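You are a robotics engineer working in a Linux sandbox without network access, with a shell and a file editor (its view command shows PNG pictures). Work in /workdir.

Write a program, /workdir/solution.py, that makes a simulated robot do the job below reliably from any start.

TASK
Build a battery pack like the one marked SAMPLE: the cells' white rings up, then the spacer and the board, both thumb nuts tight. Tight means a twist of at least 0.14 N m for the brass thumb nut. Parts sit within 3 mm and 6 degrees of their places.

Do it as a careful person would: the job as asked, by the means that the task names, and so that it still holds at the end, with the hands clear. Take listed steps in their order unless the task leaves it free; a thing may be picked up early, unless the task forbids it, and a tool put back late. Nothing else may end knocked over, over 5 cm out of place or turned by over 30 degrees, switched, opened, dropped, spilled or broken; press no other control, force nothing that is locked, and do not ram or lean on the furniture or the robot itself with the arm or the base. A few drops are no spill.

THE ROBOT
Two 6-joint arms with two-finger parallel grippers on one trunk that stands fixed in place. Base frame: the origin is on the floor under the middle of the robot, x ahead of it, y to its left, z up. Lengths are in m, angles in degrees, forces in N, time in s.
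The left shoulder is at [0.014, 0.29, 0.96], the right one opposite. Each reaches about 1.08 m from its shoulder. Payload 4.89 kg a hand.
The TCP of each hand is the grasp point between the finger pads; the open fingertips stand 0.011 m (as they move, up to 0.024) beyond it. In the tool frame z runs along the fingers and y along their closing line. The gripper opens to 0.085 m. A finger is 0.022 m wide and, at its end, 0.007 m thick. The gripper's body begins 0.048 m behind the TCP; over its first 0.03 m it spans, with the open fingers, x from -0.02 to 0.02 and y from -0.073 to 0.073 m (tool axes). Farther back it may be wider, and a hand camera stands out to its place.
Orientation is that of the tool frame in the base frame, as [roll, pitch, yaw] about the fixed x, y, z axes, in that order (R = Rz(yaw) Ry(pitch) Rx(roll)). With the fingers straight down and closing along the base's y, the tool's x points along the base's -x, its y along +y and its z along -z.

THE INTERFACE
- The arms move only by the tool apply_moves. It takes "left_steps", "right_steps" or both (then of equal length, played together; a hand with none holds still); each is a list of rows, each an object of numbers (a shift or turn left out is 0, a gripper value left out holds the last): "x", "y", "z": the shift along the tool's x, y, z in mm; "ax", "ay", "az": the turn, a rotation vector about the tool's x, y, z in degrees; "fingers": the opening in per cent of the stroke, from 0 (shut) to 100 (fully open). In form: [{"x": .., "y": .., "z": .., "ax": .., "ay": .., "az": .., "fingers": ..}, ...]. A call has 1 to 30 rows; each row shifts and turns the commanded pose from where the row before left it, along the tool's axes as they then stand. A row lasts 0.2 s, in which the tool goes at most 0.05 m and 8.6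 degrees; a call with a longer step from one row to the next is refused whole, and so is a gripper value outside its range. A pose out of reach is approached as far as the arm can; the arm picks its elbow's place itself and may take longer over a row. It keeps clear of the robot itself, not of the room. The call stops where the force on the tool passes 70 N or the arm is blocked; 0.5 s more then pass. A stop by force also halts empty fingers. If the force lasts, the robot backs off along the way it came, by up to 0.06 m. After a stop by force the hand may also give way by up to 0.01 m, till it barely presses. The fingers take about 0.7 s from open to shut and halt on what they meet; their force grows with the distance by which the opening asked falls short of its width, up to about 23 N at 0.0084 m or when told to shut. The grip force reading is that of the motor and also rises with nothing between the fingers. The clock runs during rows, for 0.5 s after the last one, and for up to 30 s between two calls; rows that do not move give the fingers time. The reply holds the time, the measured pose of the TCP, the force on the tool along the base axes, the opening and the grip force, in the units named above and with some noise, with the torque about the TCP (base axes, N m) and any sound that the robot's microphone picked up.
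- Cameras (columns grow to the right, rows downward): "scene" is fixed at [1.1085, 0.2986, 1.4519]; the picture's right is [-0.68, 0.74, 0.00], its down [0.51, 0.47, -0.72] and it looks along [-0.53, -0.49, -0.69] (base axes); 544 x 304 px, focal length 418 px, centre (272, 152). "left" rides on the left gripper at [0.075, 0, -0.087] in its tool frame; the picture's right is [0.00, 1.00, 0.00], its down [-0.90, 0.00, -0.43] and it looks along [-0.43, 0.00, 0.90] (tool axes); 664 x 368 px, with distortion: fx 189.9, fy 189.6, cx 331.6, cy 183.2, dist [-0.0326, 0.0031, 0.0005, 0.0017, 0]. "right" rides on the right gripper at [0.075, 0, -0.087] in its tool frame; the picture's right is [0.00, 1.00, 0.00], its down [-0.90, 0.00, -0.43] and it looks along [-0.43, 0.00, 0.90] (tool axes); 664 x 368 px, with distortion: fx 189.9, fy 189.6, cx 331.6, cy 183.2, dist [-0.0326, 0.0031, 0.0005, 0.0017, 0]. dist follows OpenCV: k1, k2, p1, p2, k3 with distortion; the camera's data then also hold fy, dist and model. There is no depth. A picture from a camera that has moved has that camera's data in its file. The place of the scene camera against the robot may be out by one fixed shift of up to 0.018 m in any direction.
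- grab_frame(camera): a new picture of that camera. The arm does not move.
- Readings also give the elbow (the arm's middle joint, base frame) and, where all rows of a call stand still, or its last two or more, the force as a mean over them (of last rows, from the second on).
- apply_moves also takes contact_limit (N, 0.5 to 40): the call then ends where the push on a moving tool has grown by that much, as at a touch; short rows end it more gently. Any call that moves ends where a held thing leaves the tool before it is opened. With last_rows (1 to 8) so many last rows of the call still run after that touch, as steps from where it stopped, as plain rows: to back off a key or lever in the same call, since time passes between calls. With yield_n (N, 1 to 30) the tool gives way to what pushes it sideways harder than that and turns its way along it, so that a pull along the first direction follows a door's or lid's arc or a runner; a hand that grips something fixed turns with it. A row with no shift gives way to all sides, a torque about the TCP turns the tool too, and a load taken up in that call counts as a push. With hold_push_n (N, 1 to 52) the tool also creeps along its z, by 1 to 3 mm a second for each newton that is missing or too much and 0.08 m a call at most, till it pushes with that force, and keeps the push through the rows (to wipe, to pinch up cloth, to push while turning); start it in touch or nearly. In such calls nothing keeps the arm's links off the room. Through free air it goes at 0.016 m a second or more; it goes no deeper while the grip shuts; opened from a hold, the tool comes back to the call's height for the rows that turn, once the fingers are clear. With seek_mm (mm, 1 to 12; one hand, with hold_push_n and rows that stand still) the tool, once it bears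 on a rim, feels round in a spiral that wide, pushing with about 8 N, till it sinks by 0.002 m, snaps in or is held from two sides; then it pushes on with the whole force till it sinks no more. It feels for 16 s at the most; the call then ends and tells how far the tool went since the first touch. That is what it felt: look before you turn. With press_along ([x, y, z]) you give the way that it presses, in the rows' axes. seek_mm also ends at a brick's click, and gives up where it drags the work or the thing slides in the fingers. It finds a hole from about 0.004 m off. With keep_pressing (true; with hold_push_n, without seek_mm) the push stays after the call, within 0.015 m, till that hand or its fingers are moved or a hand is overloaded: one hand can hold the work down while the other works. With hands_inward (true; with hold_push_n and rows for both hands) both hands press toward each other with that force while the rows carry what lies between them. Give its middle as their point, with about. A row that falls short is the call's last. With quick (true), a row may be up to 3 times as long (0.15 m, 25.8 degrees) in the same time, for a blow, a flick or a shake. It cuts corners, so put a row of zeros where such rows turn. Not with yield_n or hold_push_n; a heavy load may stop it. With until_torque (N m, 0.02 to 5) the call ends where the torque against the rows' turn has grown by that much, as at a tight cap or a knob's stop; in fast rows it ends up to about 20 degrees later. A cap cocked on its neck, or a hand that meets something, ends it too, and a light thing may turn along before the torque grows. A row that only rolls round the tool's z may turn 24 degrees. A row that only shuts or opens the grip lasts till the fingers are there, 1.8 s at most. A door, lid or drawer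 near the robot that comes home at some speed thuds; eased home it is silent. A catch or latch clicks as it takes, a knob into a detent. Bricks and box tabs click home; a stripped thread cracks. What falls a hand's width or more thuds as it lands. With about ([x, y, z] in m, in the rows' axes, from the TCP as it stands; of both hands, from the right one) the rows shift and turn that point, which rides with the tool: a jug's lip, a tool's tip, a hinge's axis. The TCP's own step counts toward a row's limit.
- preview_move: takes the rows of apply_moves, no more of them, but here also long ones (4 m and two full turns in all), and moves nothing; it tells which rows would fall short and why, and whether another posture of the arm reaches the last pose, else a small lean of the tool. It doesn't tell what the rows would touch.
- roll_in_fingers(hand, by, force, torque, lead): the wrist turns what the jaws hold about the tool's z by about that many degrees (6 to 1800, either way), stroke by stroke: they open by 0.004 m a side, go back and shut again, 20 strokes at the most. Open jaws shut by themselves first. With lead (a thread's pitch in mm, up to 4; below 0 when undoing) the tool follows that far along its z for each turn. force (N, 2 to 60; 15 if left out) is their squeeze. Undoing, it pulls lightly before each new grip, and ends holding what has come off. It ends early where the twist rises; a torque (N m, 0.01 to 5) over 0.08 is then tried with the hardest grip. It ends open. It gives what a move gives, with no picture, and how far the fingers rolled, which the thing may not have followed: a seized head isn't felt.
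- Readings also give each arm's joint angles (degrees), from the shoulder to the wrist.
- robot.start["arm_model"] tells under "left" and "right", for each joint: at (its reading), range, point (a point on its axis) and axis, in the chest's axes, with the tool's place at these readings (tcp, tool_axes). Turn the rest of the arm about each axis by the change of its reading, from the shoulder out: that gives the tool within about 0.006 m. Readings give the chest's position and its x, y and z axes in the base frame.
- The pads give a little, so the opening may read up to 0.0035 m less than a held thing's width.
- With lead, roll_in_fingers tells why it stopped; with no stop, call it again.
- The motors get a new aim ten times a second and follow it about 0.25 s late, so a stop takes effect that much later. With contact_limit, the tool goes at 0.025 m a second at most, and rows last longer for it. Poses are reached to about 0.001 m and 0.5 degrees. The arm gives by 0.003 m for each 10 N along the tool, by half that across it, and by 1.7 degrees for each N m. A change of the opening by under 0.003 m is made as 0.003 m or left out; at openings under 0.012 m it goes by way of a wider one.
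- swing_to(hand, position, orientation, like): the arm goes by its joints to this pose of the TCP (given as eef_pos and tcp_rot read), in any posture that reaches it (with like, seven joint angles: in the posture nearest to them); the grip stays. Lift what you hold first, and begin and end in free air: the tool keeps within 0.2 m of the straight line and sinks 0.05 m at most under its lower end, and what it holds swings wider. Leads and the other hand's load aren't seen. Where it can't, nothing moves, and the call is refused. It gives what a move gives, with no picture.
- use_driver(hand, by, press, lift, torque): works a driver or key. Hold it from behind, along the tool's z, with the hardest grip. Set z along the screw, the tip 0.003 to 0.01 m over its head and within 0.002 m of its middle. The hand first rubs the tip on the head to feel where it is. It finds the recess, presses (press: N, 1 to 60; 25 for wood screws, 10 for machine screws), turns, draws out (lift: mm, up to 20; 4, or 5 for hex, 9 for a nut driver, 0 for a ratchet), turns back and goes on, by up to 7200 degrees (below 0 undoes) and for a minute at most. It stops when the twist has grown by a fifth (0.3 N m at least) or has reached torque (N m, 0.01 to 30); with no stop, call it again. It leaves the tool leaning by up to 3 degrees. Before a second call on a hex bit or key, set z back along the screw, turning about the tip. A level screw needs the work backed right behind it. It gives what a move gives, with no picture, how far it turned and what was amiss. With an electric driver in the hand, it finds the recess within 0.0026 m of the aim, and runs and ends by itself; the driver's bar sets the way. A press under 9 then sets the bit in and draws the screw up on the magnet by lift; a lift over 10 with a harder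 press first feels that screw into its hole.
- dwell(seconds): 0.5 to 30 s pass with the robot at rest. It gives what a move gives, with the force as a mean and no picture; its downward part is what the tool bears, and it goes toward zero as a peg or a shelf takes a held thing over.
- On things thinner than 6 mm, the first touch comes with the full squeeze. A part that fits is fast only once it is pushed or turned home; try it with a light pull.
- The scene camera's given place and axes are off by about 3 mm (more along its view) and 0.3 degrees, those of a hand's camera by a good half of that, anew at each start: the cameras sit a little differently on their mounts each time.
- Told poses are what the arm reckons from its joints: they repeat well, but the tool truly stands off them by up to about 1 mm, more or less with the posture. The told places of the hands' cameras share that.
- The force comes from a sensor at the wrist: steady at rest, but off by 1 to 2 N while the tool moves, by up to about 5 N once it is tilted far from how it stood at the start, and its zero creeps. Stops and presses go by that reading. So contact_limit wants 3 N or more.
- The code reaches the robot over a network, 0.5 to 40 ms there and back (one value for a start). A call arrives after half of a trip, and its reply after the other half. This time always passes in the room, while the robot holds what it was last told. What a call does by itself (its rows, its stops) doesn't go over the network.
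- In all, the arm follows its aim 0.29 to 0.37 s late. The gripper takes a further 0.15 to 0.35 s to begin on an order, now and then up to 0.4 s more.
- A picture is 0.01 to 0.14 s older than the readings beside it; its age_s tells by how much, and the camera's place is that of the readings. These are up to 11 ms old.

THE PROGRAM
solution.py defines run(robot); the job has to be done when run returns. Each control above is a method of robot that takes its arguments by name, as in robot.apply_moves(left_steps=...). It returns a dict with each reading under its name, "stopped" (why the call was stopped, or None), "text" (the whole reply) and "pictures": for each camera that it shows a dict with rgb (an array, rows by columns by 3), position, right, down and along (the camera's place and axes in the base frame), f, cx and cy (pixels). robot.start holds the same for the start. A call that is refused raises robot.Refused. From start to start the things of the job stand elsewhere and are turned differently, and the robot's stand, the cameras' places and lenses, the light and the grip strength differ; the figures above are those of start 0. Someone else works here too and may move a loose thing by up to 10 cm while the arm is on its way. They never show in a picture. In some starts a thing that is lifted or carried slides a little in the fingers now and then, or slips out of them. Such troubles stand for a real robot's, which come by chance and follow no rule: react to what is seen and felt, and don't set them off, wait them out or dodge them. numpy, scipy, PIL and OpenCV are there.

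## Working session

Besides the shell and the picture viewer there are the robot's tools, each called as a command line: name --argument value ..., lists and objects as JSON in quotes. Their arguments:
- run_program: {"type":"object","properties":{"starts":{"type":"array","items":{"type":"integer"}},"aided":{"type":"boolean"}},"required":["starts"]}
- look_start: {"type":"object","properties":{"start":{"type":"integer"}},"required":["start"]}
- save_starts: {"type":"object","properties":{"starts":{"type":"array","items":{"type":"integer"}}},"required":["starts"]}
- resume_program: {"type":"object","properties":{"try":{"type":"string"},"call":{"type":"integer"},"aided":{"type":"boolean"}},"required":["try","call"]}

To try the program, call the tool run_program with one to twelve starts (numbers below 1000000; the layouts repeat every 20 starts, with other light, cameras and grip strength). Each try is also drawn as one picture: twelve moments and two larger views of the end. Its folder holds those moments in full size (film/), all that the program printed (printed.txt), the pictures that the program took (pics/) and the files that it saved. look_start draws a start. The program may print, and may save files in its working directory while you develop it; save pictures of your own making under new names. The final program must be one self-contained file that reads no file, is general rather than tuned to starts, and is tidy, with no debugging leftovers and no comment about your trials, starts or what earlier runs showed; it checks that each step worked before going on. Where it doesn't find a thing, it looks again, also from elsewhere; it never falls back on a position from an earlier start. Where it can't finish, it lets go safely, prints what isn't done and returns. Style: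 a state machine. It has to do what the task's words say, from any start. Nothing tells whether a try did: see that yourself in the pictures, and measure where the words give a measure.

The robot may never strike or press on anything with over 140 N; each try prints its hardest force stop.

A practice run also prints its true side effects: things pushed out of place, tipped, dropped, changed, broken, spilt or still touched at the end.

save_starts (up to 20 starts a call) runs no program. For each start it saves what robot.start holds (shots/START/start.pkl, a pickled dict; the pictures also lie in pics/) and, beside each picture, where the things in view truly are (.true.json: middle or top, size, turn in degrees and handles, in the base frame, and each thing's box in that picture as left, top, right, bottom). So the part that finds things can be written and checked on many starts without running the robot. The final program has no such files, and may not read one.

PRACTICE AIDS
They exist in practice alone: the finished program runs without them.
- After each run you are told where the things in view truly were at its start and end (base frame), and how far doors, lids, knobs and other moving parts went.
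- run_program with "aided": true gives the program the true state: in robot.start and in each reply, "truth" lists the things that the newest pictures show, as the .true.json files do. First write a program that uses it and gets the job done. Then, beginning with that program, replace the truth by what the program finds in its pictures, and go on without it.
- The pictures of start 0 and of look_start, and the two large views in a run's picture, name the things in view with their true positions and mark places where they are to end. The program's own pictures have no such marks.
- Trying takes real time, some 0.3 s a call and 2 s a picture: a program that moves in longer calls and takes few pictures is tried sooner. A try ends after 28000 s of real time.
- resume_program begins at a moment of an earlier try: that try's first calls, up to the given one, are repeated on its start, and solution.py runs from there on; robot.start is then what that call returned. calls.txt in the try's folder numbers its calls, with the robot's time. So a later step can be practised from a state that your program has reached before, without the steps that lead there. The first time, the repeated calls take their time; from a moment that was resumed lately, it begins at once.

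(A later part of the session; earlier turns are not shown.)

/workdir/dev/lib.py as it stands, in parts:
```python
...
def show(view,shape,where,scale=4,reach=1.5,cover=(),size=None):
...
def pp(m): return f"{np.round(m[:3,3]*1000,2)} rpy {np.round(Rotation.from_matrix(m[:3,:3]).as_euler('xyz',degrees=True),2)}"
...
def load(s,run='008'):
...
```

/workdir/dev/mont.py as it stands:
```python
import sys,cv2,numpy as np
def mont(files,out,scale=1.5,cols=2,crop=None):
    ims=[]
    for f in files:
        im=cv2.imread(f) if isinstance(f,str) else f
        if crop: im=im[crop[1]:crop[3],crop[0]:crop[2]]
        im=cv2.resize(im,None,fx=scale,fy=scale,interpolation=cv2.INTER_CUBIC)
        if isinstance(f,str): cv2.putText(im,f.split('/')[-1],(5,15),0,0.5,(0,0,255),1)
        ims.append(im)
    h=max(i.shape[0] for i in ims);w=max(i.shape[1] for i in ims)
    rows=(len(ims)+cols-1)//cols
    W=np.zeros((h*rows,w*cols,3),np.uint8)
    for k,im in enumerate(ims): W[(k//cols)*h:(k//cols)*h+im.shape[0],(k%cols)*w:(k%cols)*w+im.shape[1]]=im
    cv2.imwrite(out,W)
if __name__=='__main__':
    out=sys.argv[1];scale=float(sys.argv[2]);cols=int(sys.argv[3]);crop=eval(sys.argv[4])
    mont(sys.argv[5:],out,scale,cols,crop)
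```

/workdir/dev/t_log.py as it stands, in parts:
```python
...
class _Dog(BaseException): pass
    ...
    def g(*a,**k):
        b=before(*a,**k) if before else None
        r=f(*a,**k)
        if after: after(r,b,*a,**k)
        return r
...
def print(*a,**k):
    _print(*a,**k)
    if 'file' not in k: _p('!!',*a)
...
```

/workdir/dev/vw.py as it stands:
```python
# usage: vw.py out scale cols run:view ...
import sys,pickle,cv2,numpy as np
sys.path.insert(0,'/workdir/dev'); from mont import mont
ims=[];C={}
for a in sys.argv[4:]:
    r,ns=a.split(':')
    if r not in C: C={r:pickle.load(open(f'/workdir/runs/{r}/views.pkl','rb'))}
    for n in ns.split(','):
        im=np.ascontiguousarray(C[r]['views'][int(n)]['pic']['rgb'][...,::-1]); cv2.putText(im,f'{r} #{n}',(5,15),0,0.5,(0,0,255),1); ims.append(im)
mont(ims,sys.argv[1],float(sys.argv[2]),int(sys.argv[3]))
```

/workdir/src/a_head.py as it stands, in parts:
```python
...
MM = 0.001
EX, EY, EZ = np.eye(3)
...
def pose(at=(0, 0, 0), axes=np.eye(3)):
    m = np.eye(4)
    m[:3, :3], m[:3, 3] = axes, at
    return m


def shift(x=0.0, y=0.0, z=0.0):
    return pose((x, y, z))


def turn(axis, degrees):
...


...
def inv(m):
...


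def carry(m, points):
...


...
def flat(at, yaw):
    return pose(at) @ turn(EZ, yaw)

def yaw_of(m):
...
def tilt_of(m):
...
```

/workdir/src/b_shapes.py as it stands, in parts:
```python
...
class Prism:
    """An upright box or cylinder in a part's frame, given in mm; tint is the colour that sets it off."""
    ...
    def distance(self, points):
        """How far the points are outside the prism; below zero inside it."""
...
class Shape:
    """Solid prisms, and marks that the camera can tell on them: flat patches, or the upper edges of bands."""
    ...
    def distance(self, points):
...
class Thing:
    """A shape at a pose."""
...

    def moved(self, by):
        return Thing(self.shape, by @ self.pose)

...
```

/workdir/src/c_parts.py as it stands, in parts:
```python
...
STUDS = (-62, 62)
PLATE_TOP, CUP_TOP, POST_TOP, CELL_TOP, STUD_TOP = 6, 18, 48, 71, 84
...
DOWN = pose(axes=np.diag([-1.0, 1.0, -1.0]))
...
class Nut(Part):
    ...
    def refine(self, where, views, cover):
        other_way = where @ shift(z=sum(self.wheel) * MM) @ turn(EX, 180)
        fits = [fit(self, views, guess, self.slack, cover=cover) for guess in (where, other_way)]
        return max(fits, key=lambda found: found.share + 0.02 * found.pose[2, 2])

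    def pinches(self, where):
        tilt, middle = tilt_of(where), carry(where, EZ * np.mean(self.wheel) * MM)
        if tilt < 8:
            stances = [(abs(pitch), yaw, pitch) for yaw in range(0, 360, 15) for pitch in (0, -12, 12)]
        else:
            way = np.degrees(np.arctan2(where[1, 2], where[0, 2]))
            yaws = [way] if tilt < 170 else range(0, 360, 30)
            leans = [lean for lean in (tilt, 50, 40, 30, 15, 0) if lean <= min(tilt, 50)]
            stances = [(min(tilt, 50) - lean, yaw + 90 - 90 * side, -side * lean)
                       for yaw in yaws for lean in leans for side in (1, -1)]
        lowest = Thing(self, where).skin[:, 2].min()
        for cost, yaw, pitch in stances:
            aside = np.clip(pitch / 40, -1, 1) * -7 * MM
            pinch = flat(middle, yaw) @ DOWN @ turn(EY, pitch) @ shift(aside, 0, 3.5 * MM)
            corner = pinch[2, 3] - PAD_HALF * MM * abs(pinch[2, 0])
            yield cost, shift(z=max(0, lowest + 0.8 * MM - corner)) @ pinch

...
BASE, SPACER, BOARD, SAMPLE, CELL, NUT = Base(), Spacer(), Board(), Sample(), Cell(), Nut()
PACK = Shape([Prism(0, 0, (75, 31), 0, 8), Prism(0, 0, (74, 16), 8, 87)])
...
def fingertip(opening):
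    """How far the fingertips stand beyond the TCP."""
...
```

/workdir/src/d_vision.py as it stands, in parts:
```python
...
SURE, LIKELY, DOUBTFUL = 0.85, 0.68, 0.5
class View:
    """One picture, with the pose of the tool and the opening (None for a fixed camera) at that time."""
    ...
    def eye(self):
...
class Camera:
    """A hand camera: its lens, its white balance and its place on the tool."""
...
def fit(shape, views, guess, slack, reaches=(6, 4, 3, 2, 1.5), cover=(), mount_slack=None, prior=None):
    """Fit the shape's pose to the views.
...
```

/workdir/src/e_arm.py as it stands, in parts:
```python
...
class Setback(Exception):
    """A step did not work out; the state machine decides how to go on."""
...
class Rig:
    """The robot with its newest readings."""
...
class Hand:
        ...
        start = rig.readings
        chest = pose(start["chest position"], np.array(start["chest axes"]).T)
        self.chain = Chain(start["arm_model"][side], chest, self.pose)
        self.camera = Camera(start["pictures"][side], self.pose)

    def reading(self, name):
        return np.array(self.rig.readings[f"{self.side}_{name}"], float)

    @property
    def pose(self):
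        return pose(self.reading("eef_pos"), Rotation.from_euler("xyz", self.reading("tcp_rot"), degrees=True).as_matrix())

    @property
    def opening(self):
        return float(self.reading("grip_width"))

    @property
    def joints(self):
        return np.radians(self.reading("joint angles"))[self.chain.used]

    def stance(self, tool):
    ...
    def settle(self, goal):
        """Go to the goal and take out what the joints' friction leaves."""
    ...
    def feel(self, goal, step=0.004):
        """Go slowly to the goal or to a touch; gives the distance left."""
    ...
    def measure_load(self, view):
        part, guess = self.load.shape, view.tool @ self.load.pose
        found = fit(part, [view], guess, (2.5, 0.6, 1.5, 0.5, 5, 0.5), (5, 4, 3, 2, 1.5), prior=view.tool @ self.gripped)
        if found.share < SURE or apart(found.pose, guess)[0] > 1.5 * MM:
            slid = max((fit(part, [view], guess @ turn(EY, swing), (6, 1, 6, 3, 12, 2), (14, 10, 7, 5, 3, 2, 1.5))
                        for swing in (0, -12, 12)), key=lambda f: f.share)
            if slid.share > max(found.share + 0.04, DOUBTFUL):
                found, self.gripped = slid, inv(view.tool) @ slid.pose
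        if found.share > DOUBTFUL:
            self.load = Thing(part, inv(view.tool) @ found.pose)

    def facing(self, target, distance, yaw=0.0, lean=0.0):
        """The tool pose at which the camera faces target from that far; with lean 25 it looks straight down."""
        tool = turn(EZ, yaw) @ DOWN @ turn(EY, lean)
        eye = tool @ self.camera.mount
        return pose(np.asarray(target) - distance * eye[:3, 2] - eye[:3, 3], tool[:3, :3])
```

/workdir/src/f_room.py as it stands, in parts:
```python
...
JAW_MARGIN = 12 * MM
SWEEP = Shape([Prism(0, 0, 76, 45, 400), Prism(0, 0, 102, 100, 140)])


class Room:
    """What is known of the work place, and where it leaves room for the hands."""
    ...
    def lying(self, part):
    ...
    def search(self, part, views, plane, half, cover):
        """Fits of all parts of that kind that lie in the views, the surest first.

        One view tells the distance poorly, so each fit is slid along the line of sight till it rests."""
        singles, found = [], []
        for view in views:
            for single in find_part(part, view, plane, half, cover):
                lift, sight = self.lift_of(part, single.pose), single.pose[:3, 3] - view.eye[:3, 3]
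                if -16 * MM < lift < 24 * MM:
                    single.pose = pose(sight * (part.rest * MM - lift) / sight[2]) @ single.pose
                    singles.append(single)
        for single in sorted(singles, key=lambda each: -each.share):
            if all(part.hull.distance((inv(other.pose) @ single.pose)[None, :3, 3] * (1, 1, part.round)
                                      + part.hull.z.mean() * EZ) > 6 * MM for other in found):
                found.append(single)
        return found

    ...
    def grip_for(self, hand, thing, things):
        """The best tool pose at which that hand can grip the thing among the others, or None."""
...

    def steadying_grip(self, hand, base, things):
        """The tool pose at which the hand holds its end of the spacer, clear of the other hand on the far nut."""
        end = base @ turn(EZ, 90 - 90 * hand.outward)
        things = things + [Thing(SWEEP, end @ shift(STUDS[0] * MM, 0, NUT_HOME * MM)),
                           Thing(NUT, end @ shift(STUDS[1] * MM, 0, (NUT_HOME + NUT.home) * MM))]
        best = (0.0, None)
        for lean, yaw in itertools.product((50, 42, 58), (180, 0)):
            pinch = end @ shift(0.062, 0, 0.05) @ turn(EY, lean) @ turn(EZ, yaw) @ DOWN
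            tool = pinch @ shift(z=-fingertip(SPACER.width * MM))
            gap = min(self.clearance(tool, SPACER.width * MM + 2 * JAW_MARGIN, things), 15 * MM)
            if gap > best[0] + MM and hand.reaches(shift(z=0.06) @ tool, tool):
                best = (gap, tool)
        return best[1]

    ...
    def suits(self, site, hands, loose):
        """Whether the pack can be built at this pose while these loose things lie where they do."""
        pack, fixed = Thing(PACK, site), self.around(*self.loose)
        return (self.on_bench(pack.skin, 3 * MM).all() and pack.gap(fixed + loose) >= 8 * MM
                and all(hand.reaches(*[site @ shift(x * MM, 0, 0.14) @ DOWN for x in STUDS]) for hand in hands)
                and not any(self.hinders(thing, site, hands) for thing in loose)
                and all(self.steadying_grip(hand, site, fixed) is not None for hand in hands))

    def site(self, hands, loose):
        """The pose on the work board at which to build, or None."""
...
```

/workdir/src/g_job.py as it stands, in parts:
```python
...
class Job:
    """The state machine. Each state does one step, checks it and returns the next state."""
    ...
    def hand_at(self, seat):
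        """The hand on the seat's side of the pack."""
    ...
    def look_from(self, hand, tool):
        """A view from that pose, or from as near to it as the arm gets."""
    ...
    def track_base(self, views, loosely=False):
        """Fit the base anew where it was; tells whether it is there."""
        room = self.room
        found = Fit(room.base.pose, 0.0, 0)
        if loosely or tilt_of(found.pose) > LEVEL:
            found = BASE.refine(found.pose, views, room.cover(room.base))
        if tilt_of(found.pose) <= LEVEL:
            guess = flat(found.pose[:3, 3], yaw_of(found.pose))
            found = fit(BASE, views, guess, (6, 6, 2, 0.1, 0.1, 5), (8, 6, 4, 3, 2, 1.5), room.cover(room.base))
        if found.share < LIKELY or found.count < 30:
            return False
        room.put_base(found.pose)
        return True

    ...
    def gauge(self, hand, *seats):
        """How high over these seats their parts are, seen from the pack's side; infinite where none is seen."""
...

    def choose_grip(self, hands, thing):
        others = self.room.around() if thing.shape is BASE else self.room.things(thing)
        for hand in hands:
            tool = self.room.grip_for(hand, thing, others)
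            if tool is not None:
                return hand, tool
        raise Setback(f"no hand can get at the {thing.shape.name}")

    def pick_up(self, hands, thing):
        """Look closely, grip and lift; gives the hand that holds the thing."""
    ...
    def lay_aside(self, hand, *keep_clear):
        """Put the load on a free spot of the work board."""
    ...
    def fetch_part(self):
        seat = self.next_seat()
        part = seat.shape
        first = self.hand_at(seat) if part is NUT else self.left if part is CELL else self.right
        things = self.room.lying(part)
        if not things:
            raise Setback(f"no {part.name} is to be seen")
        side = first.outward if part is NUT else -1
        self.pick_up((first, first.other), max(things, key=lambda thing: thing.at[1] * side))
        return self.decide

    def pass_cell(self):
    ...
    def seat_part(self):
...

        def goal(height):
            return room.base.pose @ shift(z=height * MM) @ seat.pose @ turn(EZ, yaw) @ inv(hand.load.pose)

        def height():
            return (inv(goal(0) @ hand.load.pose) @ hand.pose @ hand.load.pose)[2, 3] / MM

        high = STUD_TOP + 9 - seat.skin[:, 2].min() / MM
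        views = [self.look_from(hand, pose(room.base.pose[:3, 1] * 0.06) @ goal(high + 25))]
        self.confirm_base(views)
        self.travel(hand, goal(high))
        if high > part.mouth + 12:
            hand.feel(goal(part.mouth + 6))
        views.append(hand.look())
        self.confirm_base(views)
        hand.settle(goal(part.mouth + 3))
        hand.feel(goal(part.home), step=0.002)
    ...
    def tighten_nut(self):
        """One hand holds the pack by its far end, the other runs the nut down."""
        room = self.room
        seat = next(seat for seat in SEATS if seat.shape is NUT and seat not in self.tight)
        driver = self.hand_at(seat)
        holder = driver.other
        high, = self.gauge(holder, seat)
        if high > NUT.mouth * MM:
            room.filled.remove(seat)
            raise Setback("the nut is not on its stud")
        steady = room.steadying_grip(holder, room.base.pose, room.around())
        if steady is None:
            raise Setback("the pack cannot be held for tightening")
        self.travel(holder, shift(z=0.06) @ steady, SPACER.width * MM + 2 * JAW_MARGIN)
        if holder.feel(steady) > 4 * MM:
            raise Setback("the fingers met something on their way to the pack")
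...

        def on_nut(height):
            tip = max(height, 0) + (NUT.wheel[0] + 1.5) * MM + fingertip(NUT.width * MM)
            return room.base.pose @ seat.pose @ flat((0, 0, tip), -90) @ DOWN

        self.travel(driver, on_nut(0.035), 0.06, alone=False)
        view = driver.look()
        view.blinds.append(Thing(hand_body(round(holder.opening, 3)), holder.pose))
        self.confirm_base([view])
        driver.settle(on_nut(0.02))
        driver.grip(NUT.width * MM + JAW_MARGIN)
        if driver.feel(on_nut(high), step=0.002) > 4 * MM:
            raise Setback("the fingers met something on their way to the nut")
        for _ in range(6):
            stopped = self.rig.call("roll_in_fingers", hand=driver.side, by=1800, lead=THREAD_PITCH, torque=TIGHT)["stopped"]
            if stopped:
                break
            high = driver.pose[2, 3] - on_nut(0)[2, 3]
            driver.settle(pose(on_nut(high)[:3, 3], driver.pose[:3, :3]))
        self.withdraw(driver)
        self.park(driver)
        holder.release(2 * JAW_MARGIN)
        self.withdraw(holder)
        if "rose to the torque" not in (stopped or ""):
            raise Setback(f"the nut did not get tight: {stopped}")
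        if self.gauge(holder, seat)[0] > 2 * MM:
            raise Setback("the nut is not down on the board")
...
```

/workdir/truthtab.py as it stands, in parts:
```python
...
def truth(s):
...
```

```bash
cd /workdir; cat >> dev/lib.py <<'EOF'
def runviews(run):
    D=pickle.load(open(f'/workdir/runs/{run}/views.pkl','rb')); out=[]
    for v in D['views']:
        c=Camera(v['pic'],np.eye(4)); c.told_mount,c.mount,c.balance=v['told'],v['mount'],v['balance']
        out.append(View(c,v['pic'],v['opening']))
    return out,D['fits']
EOF
cat > dev/o10.py <<'EOF'
exec(open('/workdir/dev/lib.py').read())
ims=[]
for run,ns,at in (('015_start14',(78,79),(.651,.044,.754)),('015_start0',(65,66),(.654,-.168,.754)),('015_start5',(71,72),(.567,.325,.746))):
    V,F=runviews(run); vs=[V[n] for n in ns]
    f=fit(NUT,vs,pose(at),(5,5,5,.1,.1,.1)); g=fit(NUT,vs,f.pose,NUT.slack)
    print(run,pp(f.pose),f.share,pp(g.pose),g.share)
    ims+=[show(v,NUT,f.pose,10,size=(400,400)) for v in vs]
V,F=runviews('015_start0')
for n in (73,75):
    w=[f for f in F if f[0]=='nut' and f[1]==[n]][0][4]; ims.append(show(V[n],NUT,w,7,size=(400,400)))
mont(ims,'v/a4.png',1,4)
EOF
python3 dev/o10.py
```

```text
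015_start14 [648.95  43.73 753.87] rpy [-0. -0.  0.] 0.9036697247706422 [649.59  43.63 753.81] rpy [-0.99 -8.24  0.07] 0.9862385321100917
015_start0 [ 654.66 -167.13  754.58] rpy [ 0. -0.  0.] 0.908256880733945 [ 655.   -166.63  754.52] rpy [ 7.58 -5.05 -0.33] 0.9908256880733946
015_start5 [567.69 327.78 744.27] rpy [ 0. -0.  0.] 0.9954128440366973 [568.1  327.97 744.26] rpy [ 2.86 -5.79 -0.14] 1.0
```

View /workdir/v/a4.png

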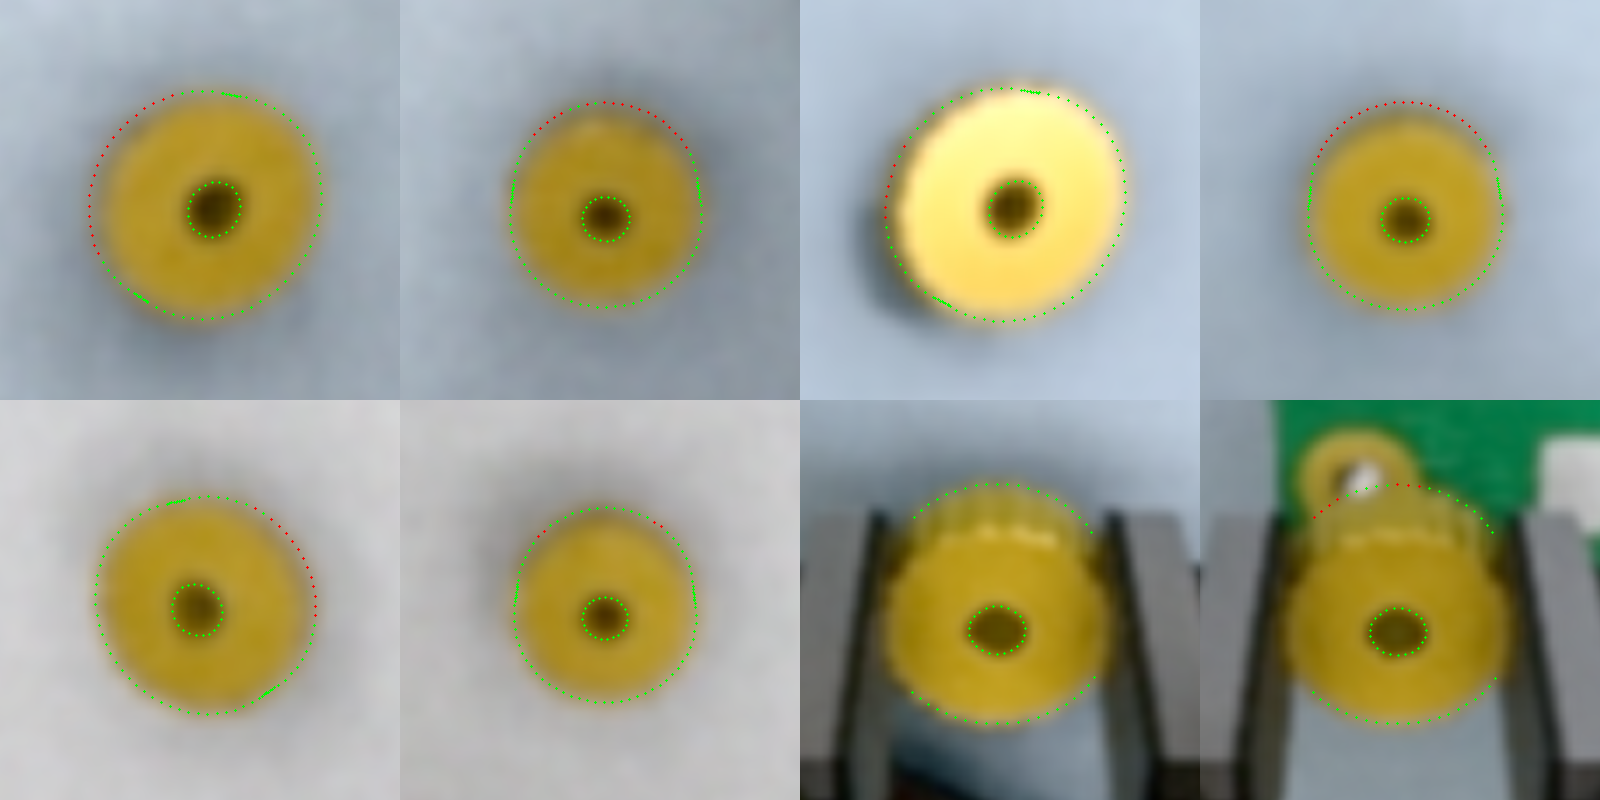

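```bash
cd /workdir; for s in 14 0 1 5; do echo "## $s"; grep ' cal ' runs/015_start$s/log.txt; grep -E 'look.*left cell' runs/015_start$s/log.txt | awk '{printf "%s%s ",$7,$8}'; echo;  grep -E 'look.*right cell' runs/015_start$s/log.txt | awk '{printf "%s%s%s ",$6,$7,$8}'; echo; grep 'take right cell' runs/015_start$s/log.txt | awk '{printf "%s%s%s ",$6,$7,$8}'; echo; grep 'examine cell' runs/015_start$s/log.txt | head -1; done; python3 dev/vw.py v/a5.png 1.0 2 015_start5:5,6,7,8
```

```text
## 14
  cal [774.7, 181.8, 747.5] rpy [1.2, -0.1, 90.0] 0.91 [1.4, 0.4, 0.6, -0.1, 0.2, 0.1]
  cal [703.0, -207.9, 758.3] rpy [1.4, -0.0, 90.0] 0.99 [-2.0, 0.4, 4.2, -0.0, 0.2, 0.0]
-0.7,19.2] -1.4,21.2] -0.4,19.5] -0.6,20.9] -0.5,19.4] -0.5,18.6] -0.6,18.3] -1.1,18.2] 
[-0.2,0.2,44.3] [0.6,-0.1,43.9] [-0.2,0.0,38.2] [0.9,-0.2,37.3] [-0.7,0.1,37.8] [0.6,-0.2,36.8] [3.3,0.1,47.7] [4.7,0.0,46.9] 
[-0.6,0.0,36.7] [0.4,0.0,37.4] [-0.3,0.0,37.0] [0.5,0.0,36.5] 
  examine cell [666.4, 92.8, 759.4] rpy [0.3, 89.8, 0.3] moved [2.4, 0.8, -8.5] shares [0.46, 0.22, 0.9, 0.92]
## 0
  cal [815.9, 71.5, 747.2] rpy [1.6, -0.1, 88.1] 0.94 [-0.7, 0.5, 0.3, -0.2, -0.1, -0.2]
  cal [729.2, -313.5, 757.9] rpy [2.9, -0.0, 88.3] 0.99 [-0.6, 0.6, 2.3, -0.0, 0.1, 0.0]
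-1.3,18.0] -1.9,20.6] -1.4,19.2] -1.5,20.2] -1.2,19.3] -1.4,20.1] -1.3,19.1] -1.5,19.6] 
[-2.0,-0.8,45.9] [-1.7,-1.0,45.9] [-1.2,-0.7,37.3] [-0.5,-0.8,36.7] [-1.7,-0.7,36.9] [-1.0,-0.8,36.1] [-1.3,-0.5,37.5] [-0.4,-0.5,36.9] 
[-0.2,0.0,37.1] [0.4,0.0,37.1] [0.0,0.0,36.6] [0.9,0.0,37.1] 
  examine cell [704.7, -13.4, 760.1] rpy [-168.7, 89.2, -170.8] moved [1.4, -2.6, -5.3] shares [0.36, 0.43, 0.9, 0.92]
## 1
  cal [727.4, 190.0, 747.7] rpy [1.2, 0.2, 91.2] 0.94 [1.2, -0.4, -2.2, -0.2, 0.1, 0.0]
  cal [663.5, -200.9, 758.0] rpy [1.9, 0.2, 91.0] 0.99 [0.9, 2.4, -2.4, -0.0, 0.1, -0.0]
0.6,19.9] 0.6,20.5] 0.6,19.8] 0.5,21.0] 0.7,19.7] 0.6,20.9] 0.5,18.5] 0.5,19.9] 
[-1.2,0.0,37.5] [-0.6,-0.2,37.1] [-0.6,0.1,37.4] [0.0,-0.0,36.8] [-0.6,0.1,37.3] [0.0,-0.1,36.7] [-1.0,-0.1,37.9] [-0.0,-0.3,37.4] 
[-0.3,0.0,37.2] [-0.1,0.0,36.8] [-0.4,0.0,36.7] [-0.1,0.0,37.5] 
  examine cell [620.4, 99.3, 761.2] rpy [179.2, 86.1, 179.9] moved [0.2, -0.9, -5.9] shares [0.28, 0.29, 0.91, 0.92]
## 5
  cal [676.9, 184.5, 747.3] rpy [1.2, -0.1, 90.1] 0.95 [1.3, -0.3, -0.9, -0.2, 0.1, 0.0]
  cal [603.1, -207.7, 758.1] rpy [3.1, -0.1, 89.7] 0.99 [-0.6, -0.2, -4.9, -0.1, 0.1, 0.0]
2.1,21.7] 2.3,22.2] 2.4,19.7] 2.5,20.9] 2.0,18.8] 2.2,20.1] 1.9,22.4] 2.2,22.1] 
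[-0.6,0.2,44.6] [-0.3,0.1,44.8] [0.6,0.5,36.8] [1.3,0.3,36.2] [1.2,0.4,37.9] [1.8,0.3,37.3] [-1.3,-0.0,46.6] [-0.7,0.1,46.5] 
[0.0,0.0,36.2] [0.6,0.0,36.2] [0.2,0.0,37.0] [-0.9,0.0,36.8] 
  examine cell [568.1, 95.5, 760.5] rpy [-179.5, 85.1, -180.0] moved [0.8, 1.1, -7.1] shares [0.31, 0.26, 0.87, 0.91]
```

View /workdir/v/a5.png

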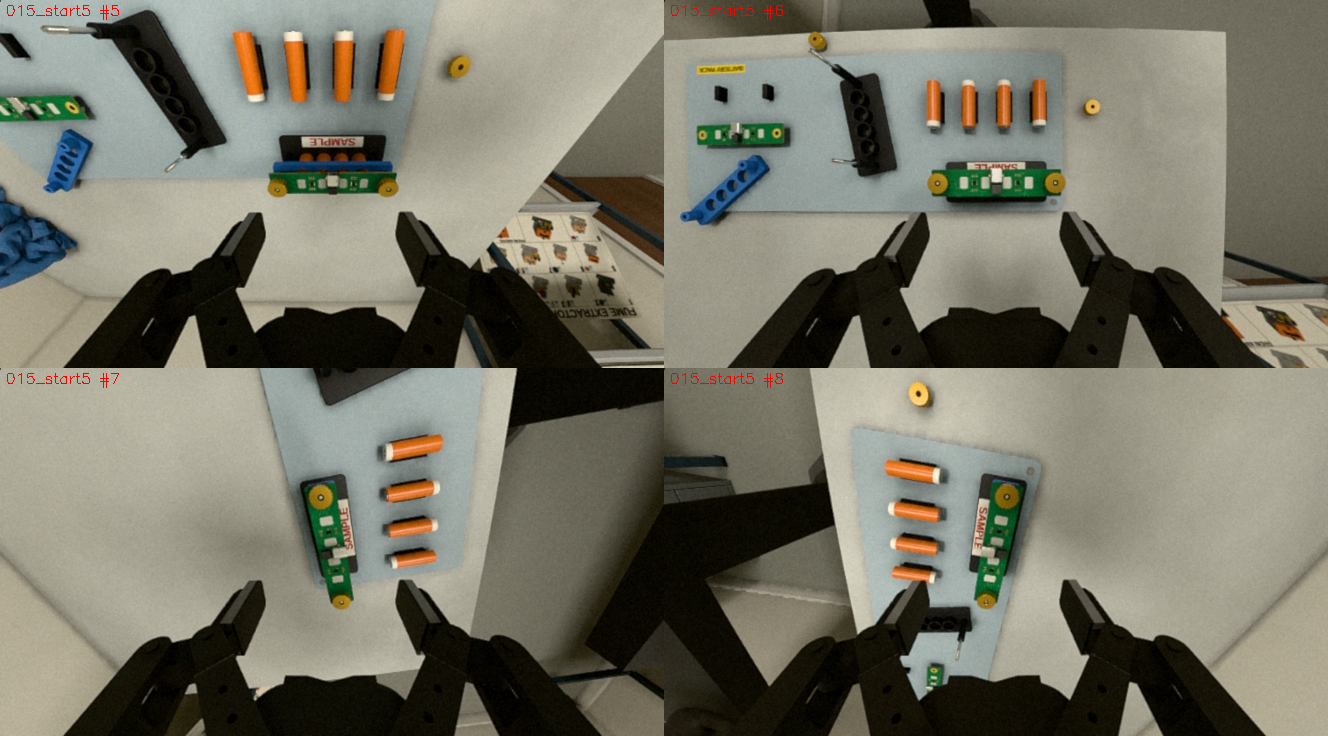

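```bash
cd /workdir; grep -m1 -A16 'take right cell' runs/015_start14/log.txt | cut -c1-170; grep -m1 -A16 'take right cell' runs/015_start5/log.txt | cut -c1-170; cat > dev/o11.py <<'EOF'
exec(open('/workdir/dev/lib.py').read())
import sys
ims=[]
for a in sys.argv[3:]:
    run,name,ns=a.split(':'); V,F=runviews(run); part={p.name:p for p in (BASE,SPACER,BOARD,CELL,NUT,SAMPLE)}[name]
    for n in map(int,ns.split(',')):
        fs=[f for f in F if f[0]==name and n in f[1]]; f=max(fs,key=lambda f:(len(f[1]),f[2])); print(run,n,[(round(g[2],2),g[3]) for g in fs][-6:],pp(f[4]))
        ims.append(show(V[n],part,f[4],float(sys.argv[1]),size=(400,400)))
mont(ims,'v/a6.png',1,int(sys.argv[2]))
EOF
python3 dev/o11.py 4 4 015_start14:cell:20,21,28,29
```

```text
  take right cell w=0.018 held [-0.6, 0.0, 36.7] rpy [180.0, 0.4, 180.0] tool [680.1, -54.1, 905.1] rpy [-179.9, 54.8, -89.7]
== seat_part t=120.5 cpu=19 call=72
    inhand share 0.76/54
  look #20 right cell held [-0.2, 0.2, 44.3] rpy [179.5, -8.3, -180.0] d [-0.5, 0.2, -7.6, -0.5, 8.6, -0.0]
  base True [748.3, -17.5, 747.9] rpy [-0.0, 0.0, 90.0] d [0.3, -0.3, -0.4, 0.0, 0.0, -0.0] share 0.99/265
  feel right left [-0.2, 0.1, 1.1, -0.1, -0.2, 0.2] F [0.5, 0.9, 0.6] 
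    inhand share 0.93/75
  look #21 right cell held [0.6, -0.1, 43.9] rpy [179.5, -9.0, -179.9] d [-0.9, -0.3, 0.2, -0.0, 0.7, 0.0]
  base True [748.1, -17.9, 748.7] rpy [0.0, 0.0, 90.0] d [-0.5, 0.2, 0.9, 0.0, 0.0, 0.0] share 0.99/482
  feel right left [-0.3, 0.0, -0.7, 0.5, 0.1, 0.1] F [0.3, -0.2, 0.4] 
  press (10, 3) {} moved [-0.0, -0.6, 1.9, -0.0, -0.3, -0.0] F [-1.0, 0.2, 9.9] None
  look #22 right
  base True [748.3, -17.8, 748.2] rpy [0.0, 0.0, 89.8] d [0.2, -0.2, -0.5, 0.0, 0.0, -0.3] share 1.00/228
  gauge ['cell'] [0.2] shares [(0.95, 78)]
== fetch_part t=149.8 cpu=20 call=92
  look #23 left
  look #24 left
  take right cell w=0.018 held [0.0, 0.0, 36.2] rpy [180.0, 0.1, 180.0] tool [582.8, -39.8, 906.6] rpy [-179.5, 42.6, -89.9]
== seat_part t=165.2 cpu=21 call=102
    inhand share 0.90/70
  look #26 right cell held [-0.6, 0.2, 44.6] rpy [180.0, -7.0, -180.0] d [0.6, 0.2, -8.5, -0.0, 7.1, 0.0]
  base True [630.0, -27.6, 747.3] rpy [0.0, 0.0, 90.0] d [-0.5, 0.0, -0.8, -0.0, 0.0, 0.0] share 0.99/267
  feel right left [-0.1, -0.1, 0.1, 0.1, 0.3, 0.2] F [0.1, -0.3, 0.5] 
    inhand share 0.96/76
  look #27 right cell held [-0.3, 0.1, 44.8] rpy [180.0, -7.6, -180.0] d [-0.3, -0.1, -0.3, -0.0, 0.7, 0.0]
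  base True [629.9, -27.3, 747.9] rpy [0.0, 0.0, 90.0] d [0.2, 0.1, 0.5, 0.0, 0.0, -0.0] share 0.99/485
  feel right left [-0.8, 0.2, -0.5, 0.1, -0.1, -0.2] F [1.5, -1.0, 0.3] 
  press (10, 3) {} moved [-0.4, -0.3, 1.1, -0.1, -0.3, 0.0] F [-0.3, 0.8, 10.6] None
  look #28 right
  base True [630.1, -26.9, 747.8] rpy [0.0, 0.0, 89.7] d [0.4, -0.2, -0.0, 0.0, -0.0, -0.3] share 1.00/229
  gauge ['cell'] [0.6] shares [(0.96, 79)]
== fetch_part t=190.8 cpu=22 call=117
  look #29 left
  look #30 left
015_start14 20 [(np.float64(0.76), 54), (np.float64(0.96), 76), (np.float64(0.97), 77), (np.float64(0.97), 77)] [687.11  19.33 892.08] rpy [-0.44  8.35 90.37]
015_start14 21 [(np.float64(0.93), 75)] [747.81  18.83 804.18] rpy [-2.00e-02  4.60e-01  8.99e+01]
015_start14 28 [(np.float64(0.99), 70)] [687.    -4.17 898.46] rpy [ 1.200e-01 -4.000e-02  8.991e+01]
015_start14 29 [(np.float64(0.96), 70), (np.float64(0.96), 71), (np.float64(0.96), 71), (np.float64(0.96), 71)] [748.83  -6.13 805.74] rpy [-0.24  0.2  90.42]
```

View /workdir/v/a6.png

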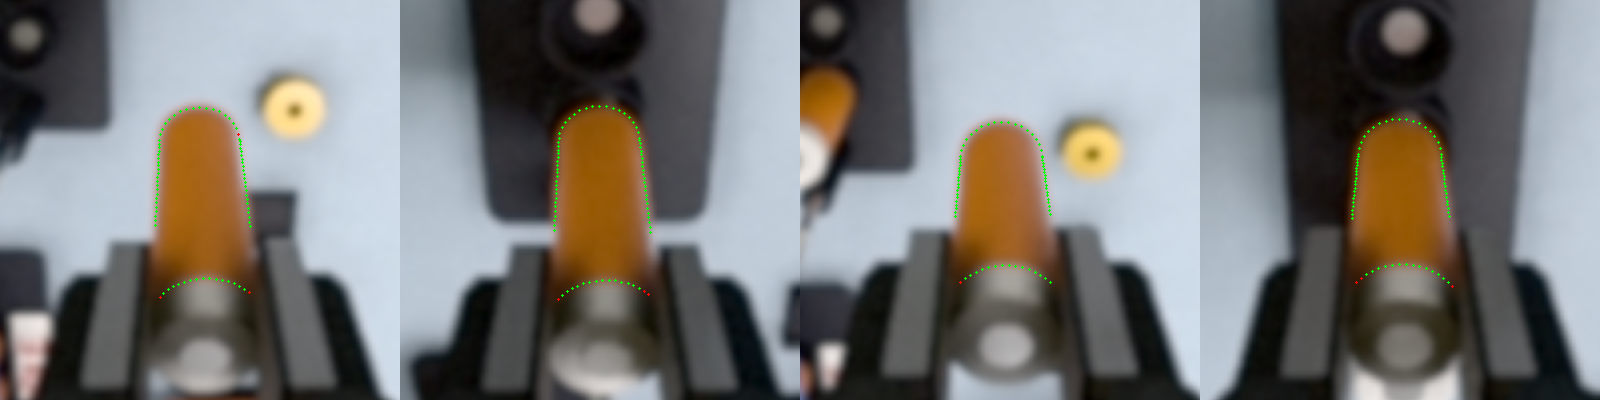

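```bash
cd /workdir; for s in 14 0 1 5; do echo "## $s"; grep -E '== seat|look.*held|feel|press|gauge' runs/015_start$s/log.txt | awk '/== seat/{buf="";st=0;f=1} f{buf=buf"\n"$0} /STOP/{st=1} /gauge/{if(st&&f&&$0!~/nut/)print buf; f=0}' | grep -v '^$' | grep -v '== seat' | sed 's/rpy //; s/shares.*//' | cut -c1-125; done
```

```text
## 14
  look #28 right cell held [-0.2, 0.0, 38.2] [-179.9, -0.1, 180.0] d [0.6, 0.0, -0.8, 0.1, -0.0, 0.0]
  feel right left [0.1, -0.5, 0.2, 0.3, 0.1, -0.4] F [0.2, 0.2, 0.4] 
  look #29 right cell held [0.9, -0.2, 37.3] [-180.0, -0.4, 180.0] d [-1.2, -0.2, 1.0, -0.1, 0.3, -0.0]
  feel right left [0.8, -0.8, -12.9, -0.0, 0.2, 0.2] F [-0.2, -0.2, -0.5] STOP
  press (10, 3) {} moved [-0.9, 0.8, 10.8, -0.0, -0.2, -0.1] F [-0.8, -1.0, 8.9] None
  press (10, 3) {} moved [-0.0, -0.3, 0.0, 0.0, 0.0, 0.0] F [-1.5, -1.3, 10.5] None
  gauge ['cell'] [0.1] 
  look #36 right cell held [-0.7, 0.1, 37.8] [-179.9, 1.7, 180.0] d [0.4, 0.1, -0.8, 0.1, -1.5, 0.0]
  feel right left [-0.3, -0.5, -0.6, 0.0, -0.2, 0.1] F [0.4, -0.2, -0.6] 
  look #37 right cell held [0.6, -0.2, 36.8] [-180.0, 1.1, -180.0] d [-1.2, -0.2, 1.0, -0.0, 0.5, -0.0]
  feel right left [0.0, 0.2, -2.5, 0.2, 0.5, 0.1] F [0.9, -0.5, 1.0] STOP
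  press (10, 3) {} moved [0.3, -0.1, 0.1, 0.0, -0.5, -0.1] F [-1.0, -1.8, 10.7] None
  gauge ['cell'] [-0.1] 
  look #50 right spacer held [0.8, -0.2, 23.0] [180.0, 0.4, 179.8] d [0.1, -0.2, 0.2, 0.2, 0.2, -0.0]
  look #51 right spacer held [1.0, -0.1, 23.0] [180.0, 0.2, 179.7] d [-0.2, 0.1, 0.1, 0.0, 0.2, 0.1]
  feel right left [0.2, -0.3, -35.1, 0.0, -0.1, 0.1] F [0.2, -0.7, 0.4] STOP
  press (10, 3) {} moved [-0.1, 0.1, 33.8, 0.1, 0.1, 0.1] F [0.0, -2.6, 8.0] None
  press (10, 3) {} moved [-0.1, 0.0, -0.0, 0.1, -0.1, 0.0] F [1.5, -0.8, 9.8] None
  gauge ['spacer'] [-0.1] 
## 0
  look #50 right cell held [-1.3, -0.5, 37.5] [-180.0, 2.0, -180.0] d [2.2, -0.5, -0.4, 0.0, -2.4, 0.0]
  feel right left [-0.4, 0.8, 0.4, -0.1, 0.1, -0.1] F [-0.4, -0.2, -0.6] 
  look #51 right cell held [-0.4, -0.5, 36.9] [-179.9, 1.5, -180.0] d [-0.8, -0.1, 0.6, 0.1, 0.5, -0.0]
  feel right left [0.2, -0.0, -3.5, 0.1, 0.1, -0.2] F [-0.1, -1.5, 0.5] STOP
  press (10, 3) {} moved [-0.1, -0.2, -0.0, 0.0, 0.0, 0.0] F [-3.0, -2.5, 10.2] None
  press (10, 3) {'seek_mm': 3} moved [1.4, -0.3, 3.1, 0.4, -0.6, 1.4] F [3.0, -3.2, 7.1] None
  press (10, 3) {} moved [-0.3, 0.2, -0.0, -0.1, 0.2, -0.9] F [3.1, -3.1, 8.6] None
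  gauge ['cell'] [0.1] 
## 1
  look #40 right cell held [-0.6, 0.1, 37.4] [-180.0, 0.4, -180.0] d [0.5, 0.1, -0.6, 0.0, -0.0, -0.0]
  feel right left [-0.9, -0.8, -0.0, 0.1, 0.2, -0.1] F [-0.6, 0.1, -0.1] 
  look #41 right cell held [0.0, -0.0, 36.8] [-180.0, 0.3, -180.0] d [-0.6, -0.2, 0.6, -0.0, 0.1, -0.0]
  feel right left [-0.0, 0.1, -2.5, 0.2, -0.2, -0.2] F [0.0, -0.5, -0.3] STOP
  press (10, 3) {} moved [0.0, -0.4, 0.1, -0.1, -0.1, 0.0] F [-2.7, -1.7, 10.1] None
  gauge ['cell'] [0.5] 
  look #48 right cell held [-0.6, 0.1, 37.3] [-180.0, -0.4, 180.0] d [0.2, 0.1, -0.6, 0.0, 0.4, -0.0]
  feel right left [0.4, 0.2, 0.5, -0.2, 0.0, -0.1] F [-0.6, -0.3, -0.4] 
  look #49 right cell held [0.0, -0.1, 36.7] [-180.0, -0.6, -180.0] d [-0.7, -0.2, 0.6, -0.0, 0.2, -0.0]
  feel right left [0.7, -0.3, -3.0, 0.2, -0.2, 0.4] F [0.4, 0.5, 0.3] STOP
  press (10, 3) {} moved [-0.3, -0.3, 0.0, 0.0, 0.0, 0.0] F [-1.3, -0.6, 8.4] None
  press (10, 3) {'seek_mm': 3} moved [1.7, 0.0, 2.8, 0.2, -0.1, 1.2] F [0.7, 3.1, 6.6] None
  press (10, 3) {} moved [0.1, 0.3, -0.0, -0.0, 0.2, -1.0] F [-0.2, 1.3, 9.4] None
  gauge ['cell'] [0.7] 
## 5
  look #56 right spacer held [-0.4, 0.5, 24.7] [-180.0, -0.2, 0.0] d [0.2, 0.0, 0.5, 0.0, -0.4, -0.2]
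  look #57 right spacer held [-0.2, 0.4, 24.4] [-180.0, 0.1, -0.1] d [0.2, 0.0, 0.3, 0.0, -0.4, 0.2]
  feel right left [0.2, -0.2, -2.3, -0.1, 0.1, 0.0] F [0.1, -0.5, 2.2] STOP
  press (10, 3) {} moved [-0.0, 0.2, 0.4, 0.1, 0.3, 0.0] F [-2.1, -2.0, 9.4] None
  gauge ['spacer'] [0.4] 
```

```bash
cd /workdir; cat > dev/sub.py <<'EOF'
def sub(f,a,b):
    f='/workdir/src/'+f; s=open(f).read(); assert s.count(a)==1,(f,s.count(a),a); open(f,'w').write(s.replace(a,b))
EOF
python3 - <<'EOF'
import sys; sys.path.insert(0,'dev'); from sub import sub
sub('c_parts.py','''        other_way = where @ shift(z=sum(self.wheel) * MM) @ turn(EX, 180)
        fits = [fit(self, views, guess, self.slack, cover=cover) for guess in (where, other_way)]
        return max(fits, key=lambda found: found.share + 0.02 * found.pose[2, 2])
''','''        """The knurled side shows poorly from above, so a small tilt is taken for none."""
        other_way = where @ shift(z=sum(self.wheel) * MM) @ turn(EX, 180)
        fits = [fit(self, views, guess, self.slack, cover=cover) for guess in (where, other_way)]
        best = max(fits, key=lambda found: found.share + 0.02 * found.pose[2, 2])
        if tilt_of(best.pose) < 14:
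            best.pose = pose(best.pose[:3, 3])
        return best
''')
sub('c_parts.py','''        if tilt < 8:
            stances = [(abs(pitch), yaw, pitch) for yaw in range(0, 360, 15) for pitch in (0, -12, 12)]''','''        if tilt < 8:
            stances = [(abs(pitch), yaw, pitch) for yaw in range(0, 360, 15) for pitch in (0, -12, 12, -24, 24)]''')
sub('c_parts.py','yaw + 90 - 90 * side, -side * lean)','yaw + 90 - 90 * side, side * lean)')
sub('b_shapes.py','''    def moved(self, by):''','''    @property
    def middle(self):
        return carry(self.pose, np.r_[self.shape.hull.at, self.shape.hull.z.mean()])

    def moved(self, by):''')
sub('f_room.py','''            if all(part.hull.distance((inv(other.pose) @ single.pose)[None, :3, 3] * (1, 1, part.round)
                                      + part.hull.z.mean() * EZ) > 6 * MM for other in found):''','''            middle = Thing(part, single.pose).middle
            if all(part.hull.distance(carry(inv(other.pose), [middle])) > 6 * MM for other in found):''')
sub('e_arm.py','''        if found.share > DOUBTFUL:
            self.load = Thing(part, inv(view.tool) @ found.pose)
''','''        if found.share > DOUBTFUL:
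            held = inv(view.tool) @ found.pose
            if part is CELL and found.share > SURE and abs(held[1, 3]) < 4 * MM:
                # The jaws centre a cell, so what it seems to lie aside is an error of the camera's place.
                centring = shift(y=-held[1, 3])
                self.camera.mount, held = centring @ self.camera.mount, centring @ held
            self.load = Thing(part, held)
''')
sub('f_room.py','''    def steadying_grip(self, hand, base, things):
        """The tool pose at which the hand holds its end of the spacer, clear of the other hand on the far nut."""''','''    def steadying_grip(self, hand, base, things, margin=0.0):
        """The tool pose at which the hand holds its end of the pack, clear of the other hand on the far nut."""''')
sub('f_room.py','''        best = (0.0, None)
        for lean, yaw in itertools.product((50, 42, 58), (180, 0)):
            pinch = end @ shift(0.062, 0, 0.05) @ turn(EY, lean) @ turn(EZ, yaw) @ DOWN''','''        best = (margin, None)
        for height, lean, yaw in itertools.product((POST_TOP + 2, CELL_TOP - 7), (50, 42, 35), (180, 0)):
            pinch = end @ shift(STUDS[1] * MM, 0, height * MM) @ turn(EY, lean) @ turn(EZ, yaw) @ DOWN''')
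sub('f_room.py','self.steadying_grip(hand, site, fixed) is not None','self.steadying_grip(hand, site, fixed, 6 * MM) is not None')
sub('g_job.py','found.count < 30','found.count < 12')
sub('g_job.py','''        views = [self.look_from(hand, pose(room.base.pose[:3, 1] * 0.06) @ goal(high + 25))]''','''        aside = room.base.pose[:3, 1] * (0.06 if part.round else 0.1)
        views = [self.look_from(hand, pose(aside) @ goal(high + 25))]''')
sub('g_job.py','''        high, = self.gauge(holder, seat)
        if high > NUT.mouth * MM:''','''        if self.gauge(holder, seat)[0] > NUT.mouth * MM:''')
sub('g_job.py','''        def on_nut(height):
            tip = max(height, 0) + (NUT.wheel[0] + 1.5) * MM + fingertip(NUT.width * MM)
''','''        def on_nut(height):
            tip = height + (NUT.wheel[0] + 2.5) * MM + fingertip(NUT.width * MM)
''')
sub('g_job.py','driver.feel(on_nut(high), step=0.002)','driver.feel(on_nut(0), step=0.002)')
sub('g_job.py','''            high = driver.pose[2, 3] - on_nut(0)[2, 3]
            driver.settle(pose(on_nut(high)[:3, 3], driver.pose[:3, :3]))''','''            driver.settle(pose(on_nut(0)[:3, 3], driver.pose[:3, :3]))''')
sub('g_job.py','''        things = self.room.lying(part)
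        if not things:
            raise Setback(f"no {part.name} is to be seen")
        side = first.outward if part is NUT else -1
        self.pick_up((first, first.other), max(things, key=lambda thing: thing.at[1] * side))
        return self.decide
''','''        side = -first.outward if part is NUT else 1
        things = sorted(self.room.lying(part), key=lambda thing: thing.at[1] * side)
        if not things:
            raise Setback(f"no {part.name} is to be seen")
        for thing in things:
            if self.can_get(thing):
                self.pick_up((first, first.other), thing)
                return self.decide
        for thing, blocker in itertools.product(things, self.room.loose):
            if blocker is not thing and self.can_get(thing, blocker) and self.can_get(blocker):
                self.lay_aside(self.pick_up((first, first.other), blocker), Thing(ELBOW_ROOM, pose(thing.at)))
                return self.decide
        raise Setback(f"no hand can get at the {part.name}")
''')
sub('g_job.py','''    def choose_grip(self, hands, thing):''','''    def can_get(self, thing, *ignored):
        return any(self.room.grip_for(hand, thing, self.room.things(thing, *ignored)) is not None for hand in self.hands)

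    def choose_grip(self, hands, thing):''')
sub('f_room.py','''SWEEP = Shape([Prism(0, 0, 76, 45, 400), Prism(0, 0, 102, 100, 140)])
''','''
# The space that a hand needs to turn a nut, and to grip a thing.
SWEEP = Shape([Prism(0, 0, 76, 45, 400), Prism(0, 0, 102, 100, 140)])
ELBOW_ROOM = Shape([Prism(0, 0, 50, 0, 20)])
''')
EOF
cat > dev/t_noroll.py <<'EOF'

# ======== dev: skip the thread turning
_FAKE=[]; _c0=Rig.call; _g0=Job.gauge
def _c1(rig,c,**k):
    if c!='roll_in_fingers': return _c0(rig,c,**k)
    _FAKE.append(k['hand']); return {'stopped':'rose to the torque'}
def _g1(j,h,*seats): return [x-(4*MM if s.shape is NUT and j.hand_at(s).side in _FAKE else 0) for x,s in zip(_g0(j,h,*seats),seats)]
Rig.call=_c1; Job.gauge=_g1
EOF
dev/build.sh '[a-g]' dev/t_log.py dev/t_noroll.py; cat > dev/o12.py <<'EOF'
# offline: site choice on true layouts
import glob,pickle,types,time,sys,os
exec(''.join(open(f).read() for f in sorted(glob.glob('/workdir/src/[a-g]_*.py'))))
os.chdir('/workdir'); sys.path.insert(0,'.')
from truthtab import truth
for s in range(20):
    d=pickle.load(open(f'/workdir/shots/{s}/start.pkl','rb')); T={}
    for t in truth(s): T.setdefault(t['name'].split()[-1] if 'work board' not in t['name'] else 'wb',[]).append(t)
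    rig=Rig(types.SimpleNamespace(start=d)); w=T['wb'][0]; room=Room(flat([*w['centre'][:2],.748],w['yaw']+90))
    room.sample=Thing(PACK,room.bench@flat((.075,.2,0),90))
    for n,p,z in(('cell',CELL,0),('spacer',SPACER,-.0115),('board',BOARD,-.004),('nut',NUT,0)):
        for t in T.get(n,[]):
            m=flat(np.array(t['centre'])+(0,0,z),t['yaw'])
            room.loose.append(Thing(p,flat(t['centre'],w['yaw']+90)@turn(EY,90) if p is CELL else m))
    t0=time.time(); site=room.site(rig.hands,room.loose)
    print(s,len(room.loose),None if site is None else (np.round((inv(room.bench)@site)[:2,3]*1e3).tolist(),round(yaw_of(inv(room.bench)@site))),round(time.time()-t0,1))
EOF
timeout 500 python3 dev/o12.py
```

```text
built 1730
0 8 ([10.0, 5.0], 75) 0.6
1 8 ([25.0, -10.0], 90) 0.2
2 8 ([25.0, -10.0], 90) 0.3
3 8 ([25.0, -10.0], 90) 0.3
4 8 ([85.0, -10.0], 90) 0.4
5 8 ([25.0, -10.0], 90) 0.2
6 8 ([25.0, -10.0], 90) 0.2
7 8 ([25.0, -10.0], 90) 0.4
8 8 ([25.0, -10.0], 90) 0.2
9 8 ([25.0, -10.0], 90) 0.3
10 8 ([25.0, -10.0], 90) 0.2
11 8 ([40.0, 5.0], 90) 0.3
12 8 ([25.0, -10.0], 90) 0.2
13 8 ([70.0, -10.0], 90) 0.3
14 8 ([25.0, -10.0], 90) 0.2
15 8 ([25.0, -10.0], 90) 0.3
16 8 ([25.0, -10.0], 90) 0.2
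17 8 ([-20.0, -10.0], 75) 1.1
18 8 ([25.0, -10.0], 90) 0.2
19 8 ([25.0, -10.0], 90) 0.2
```

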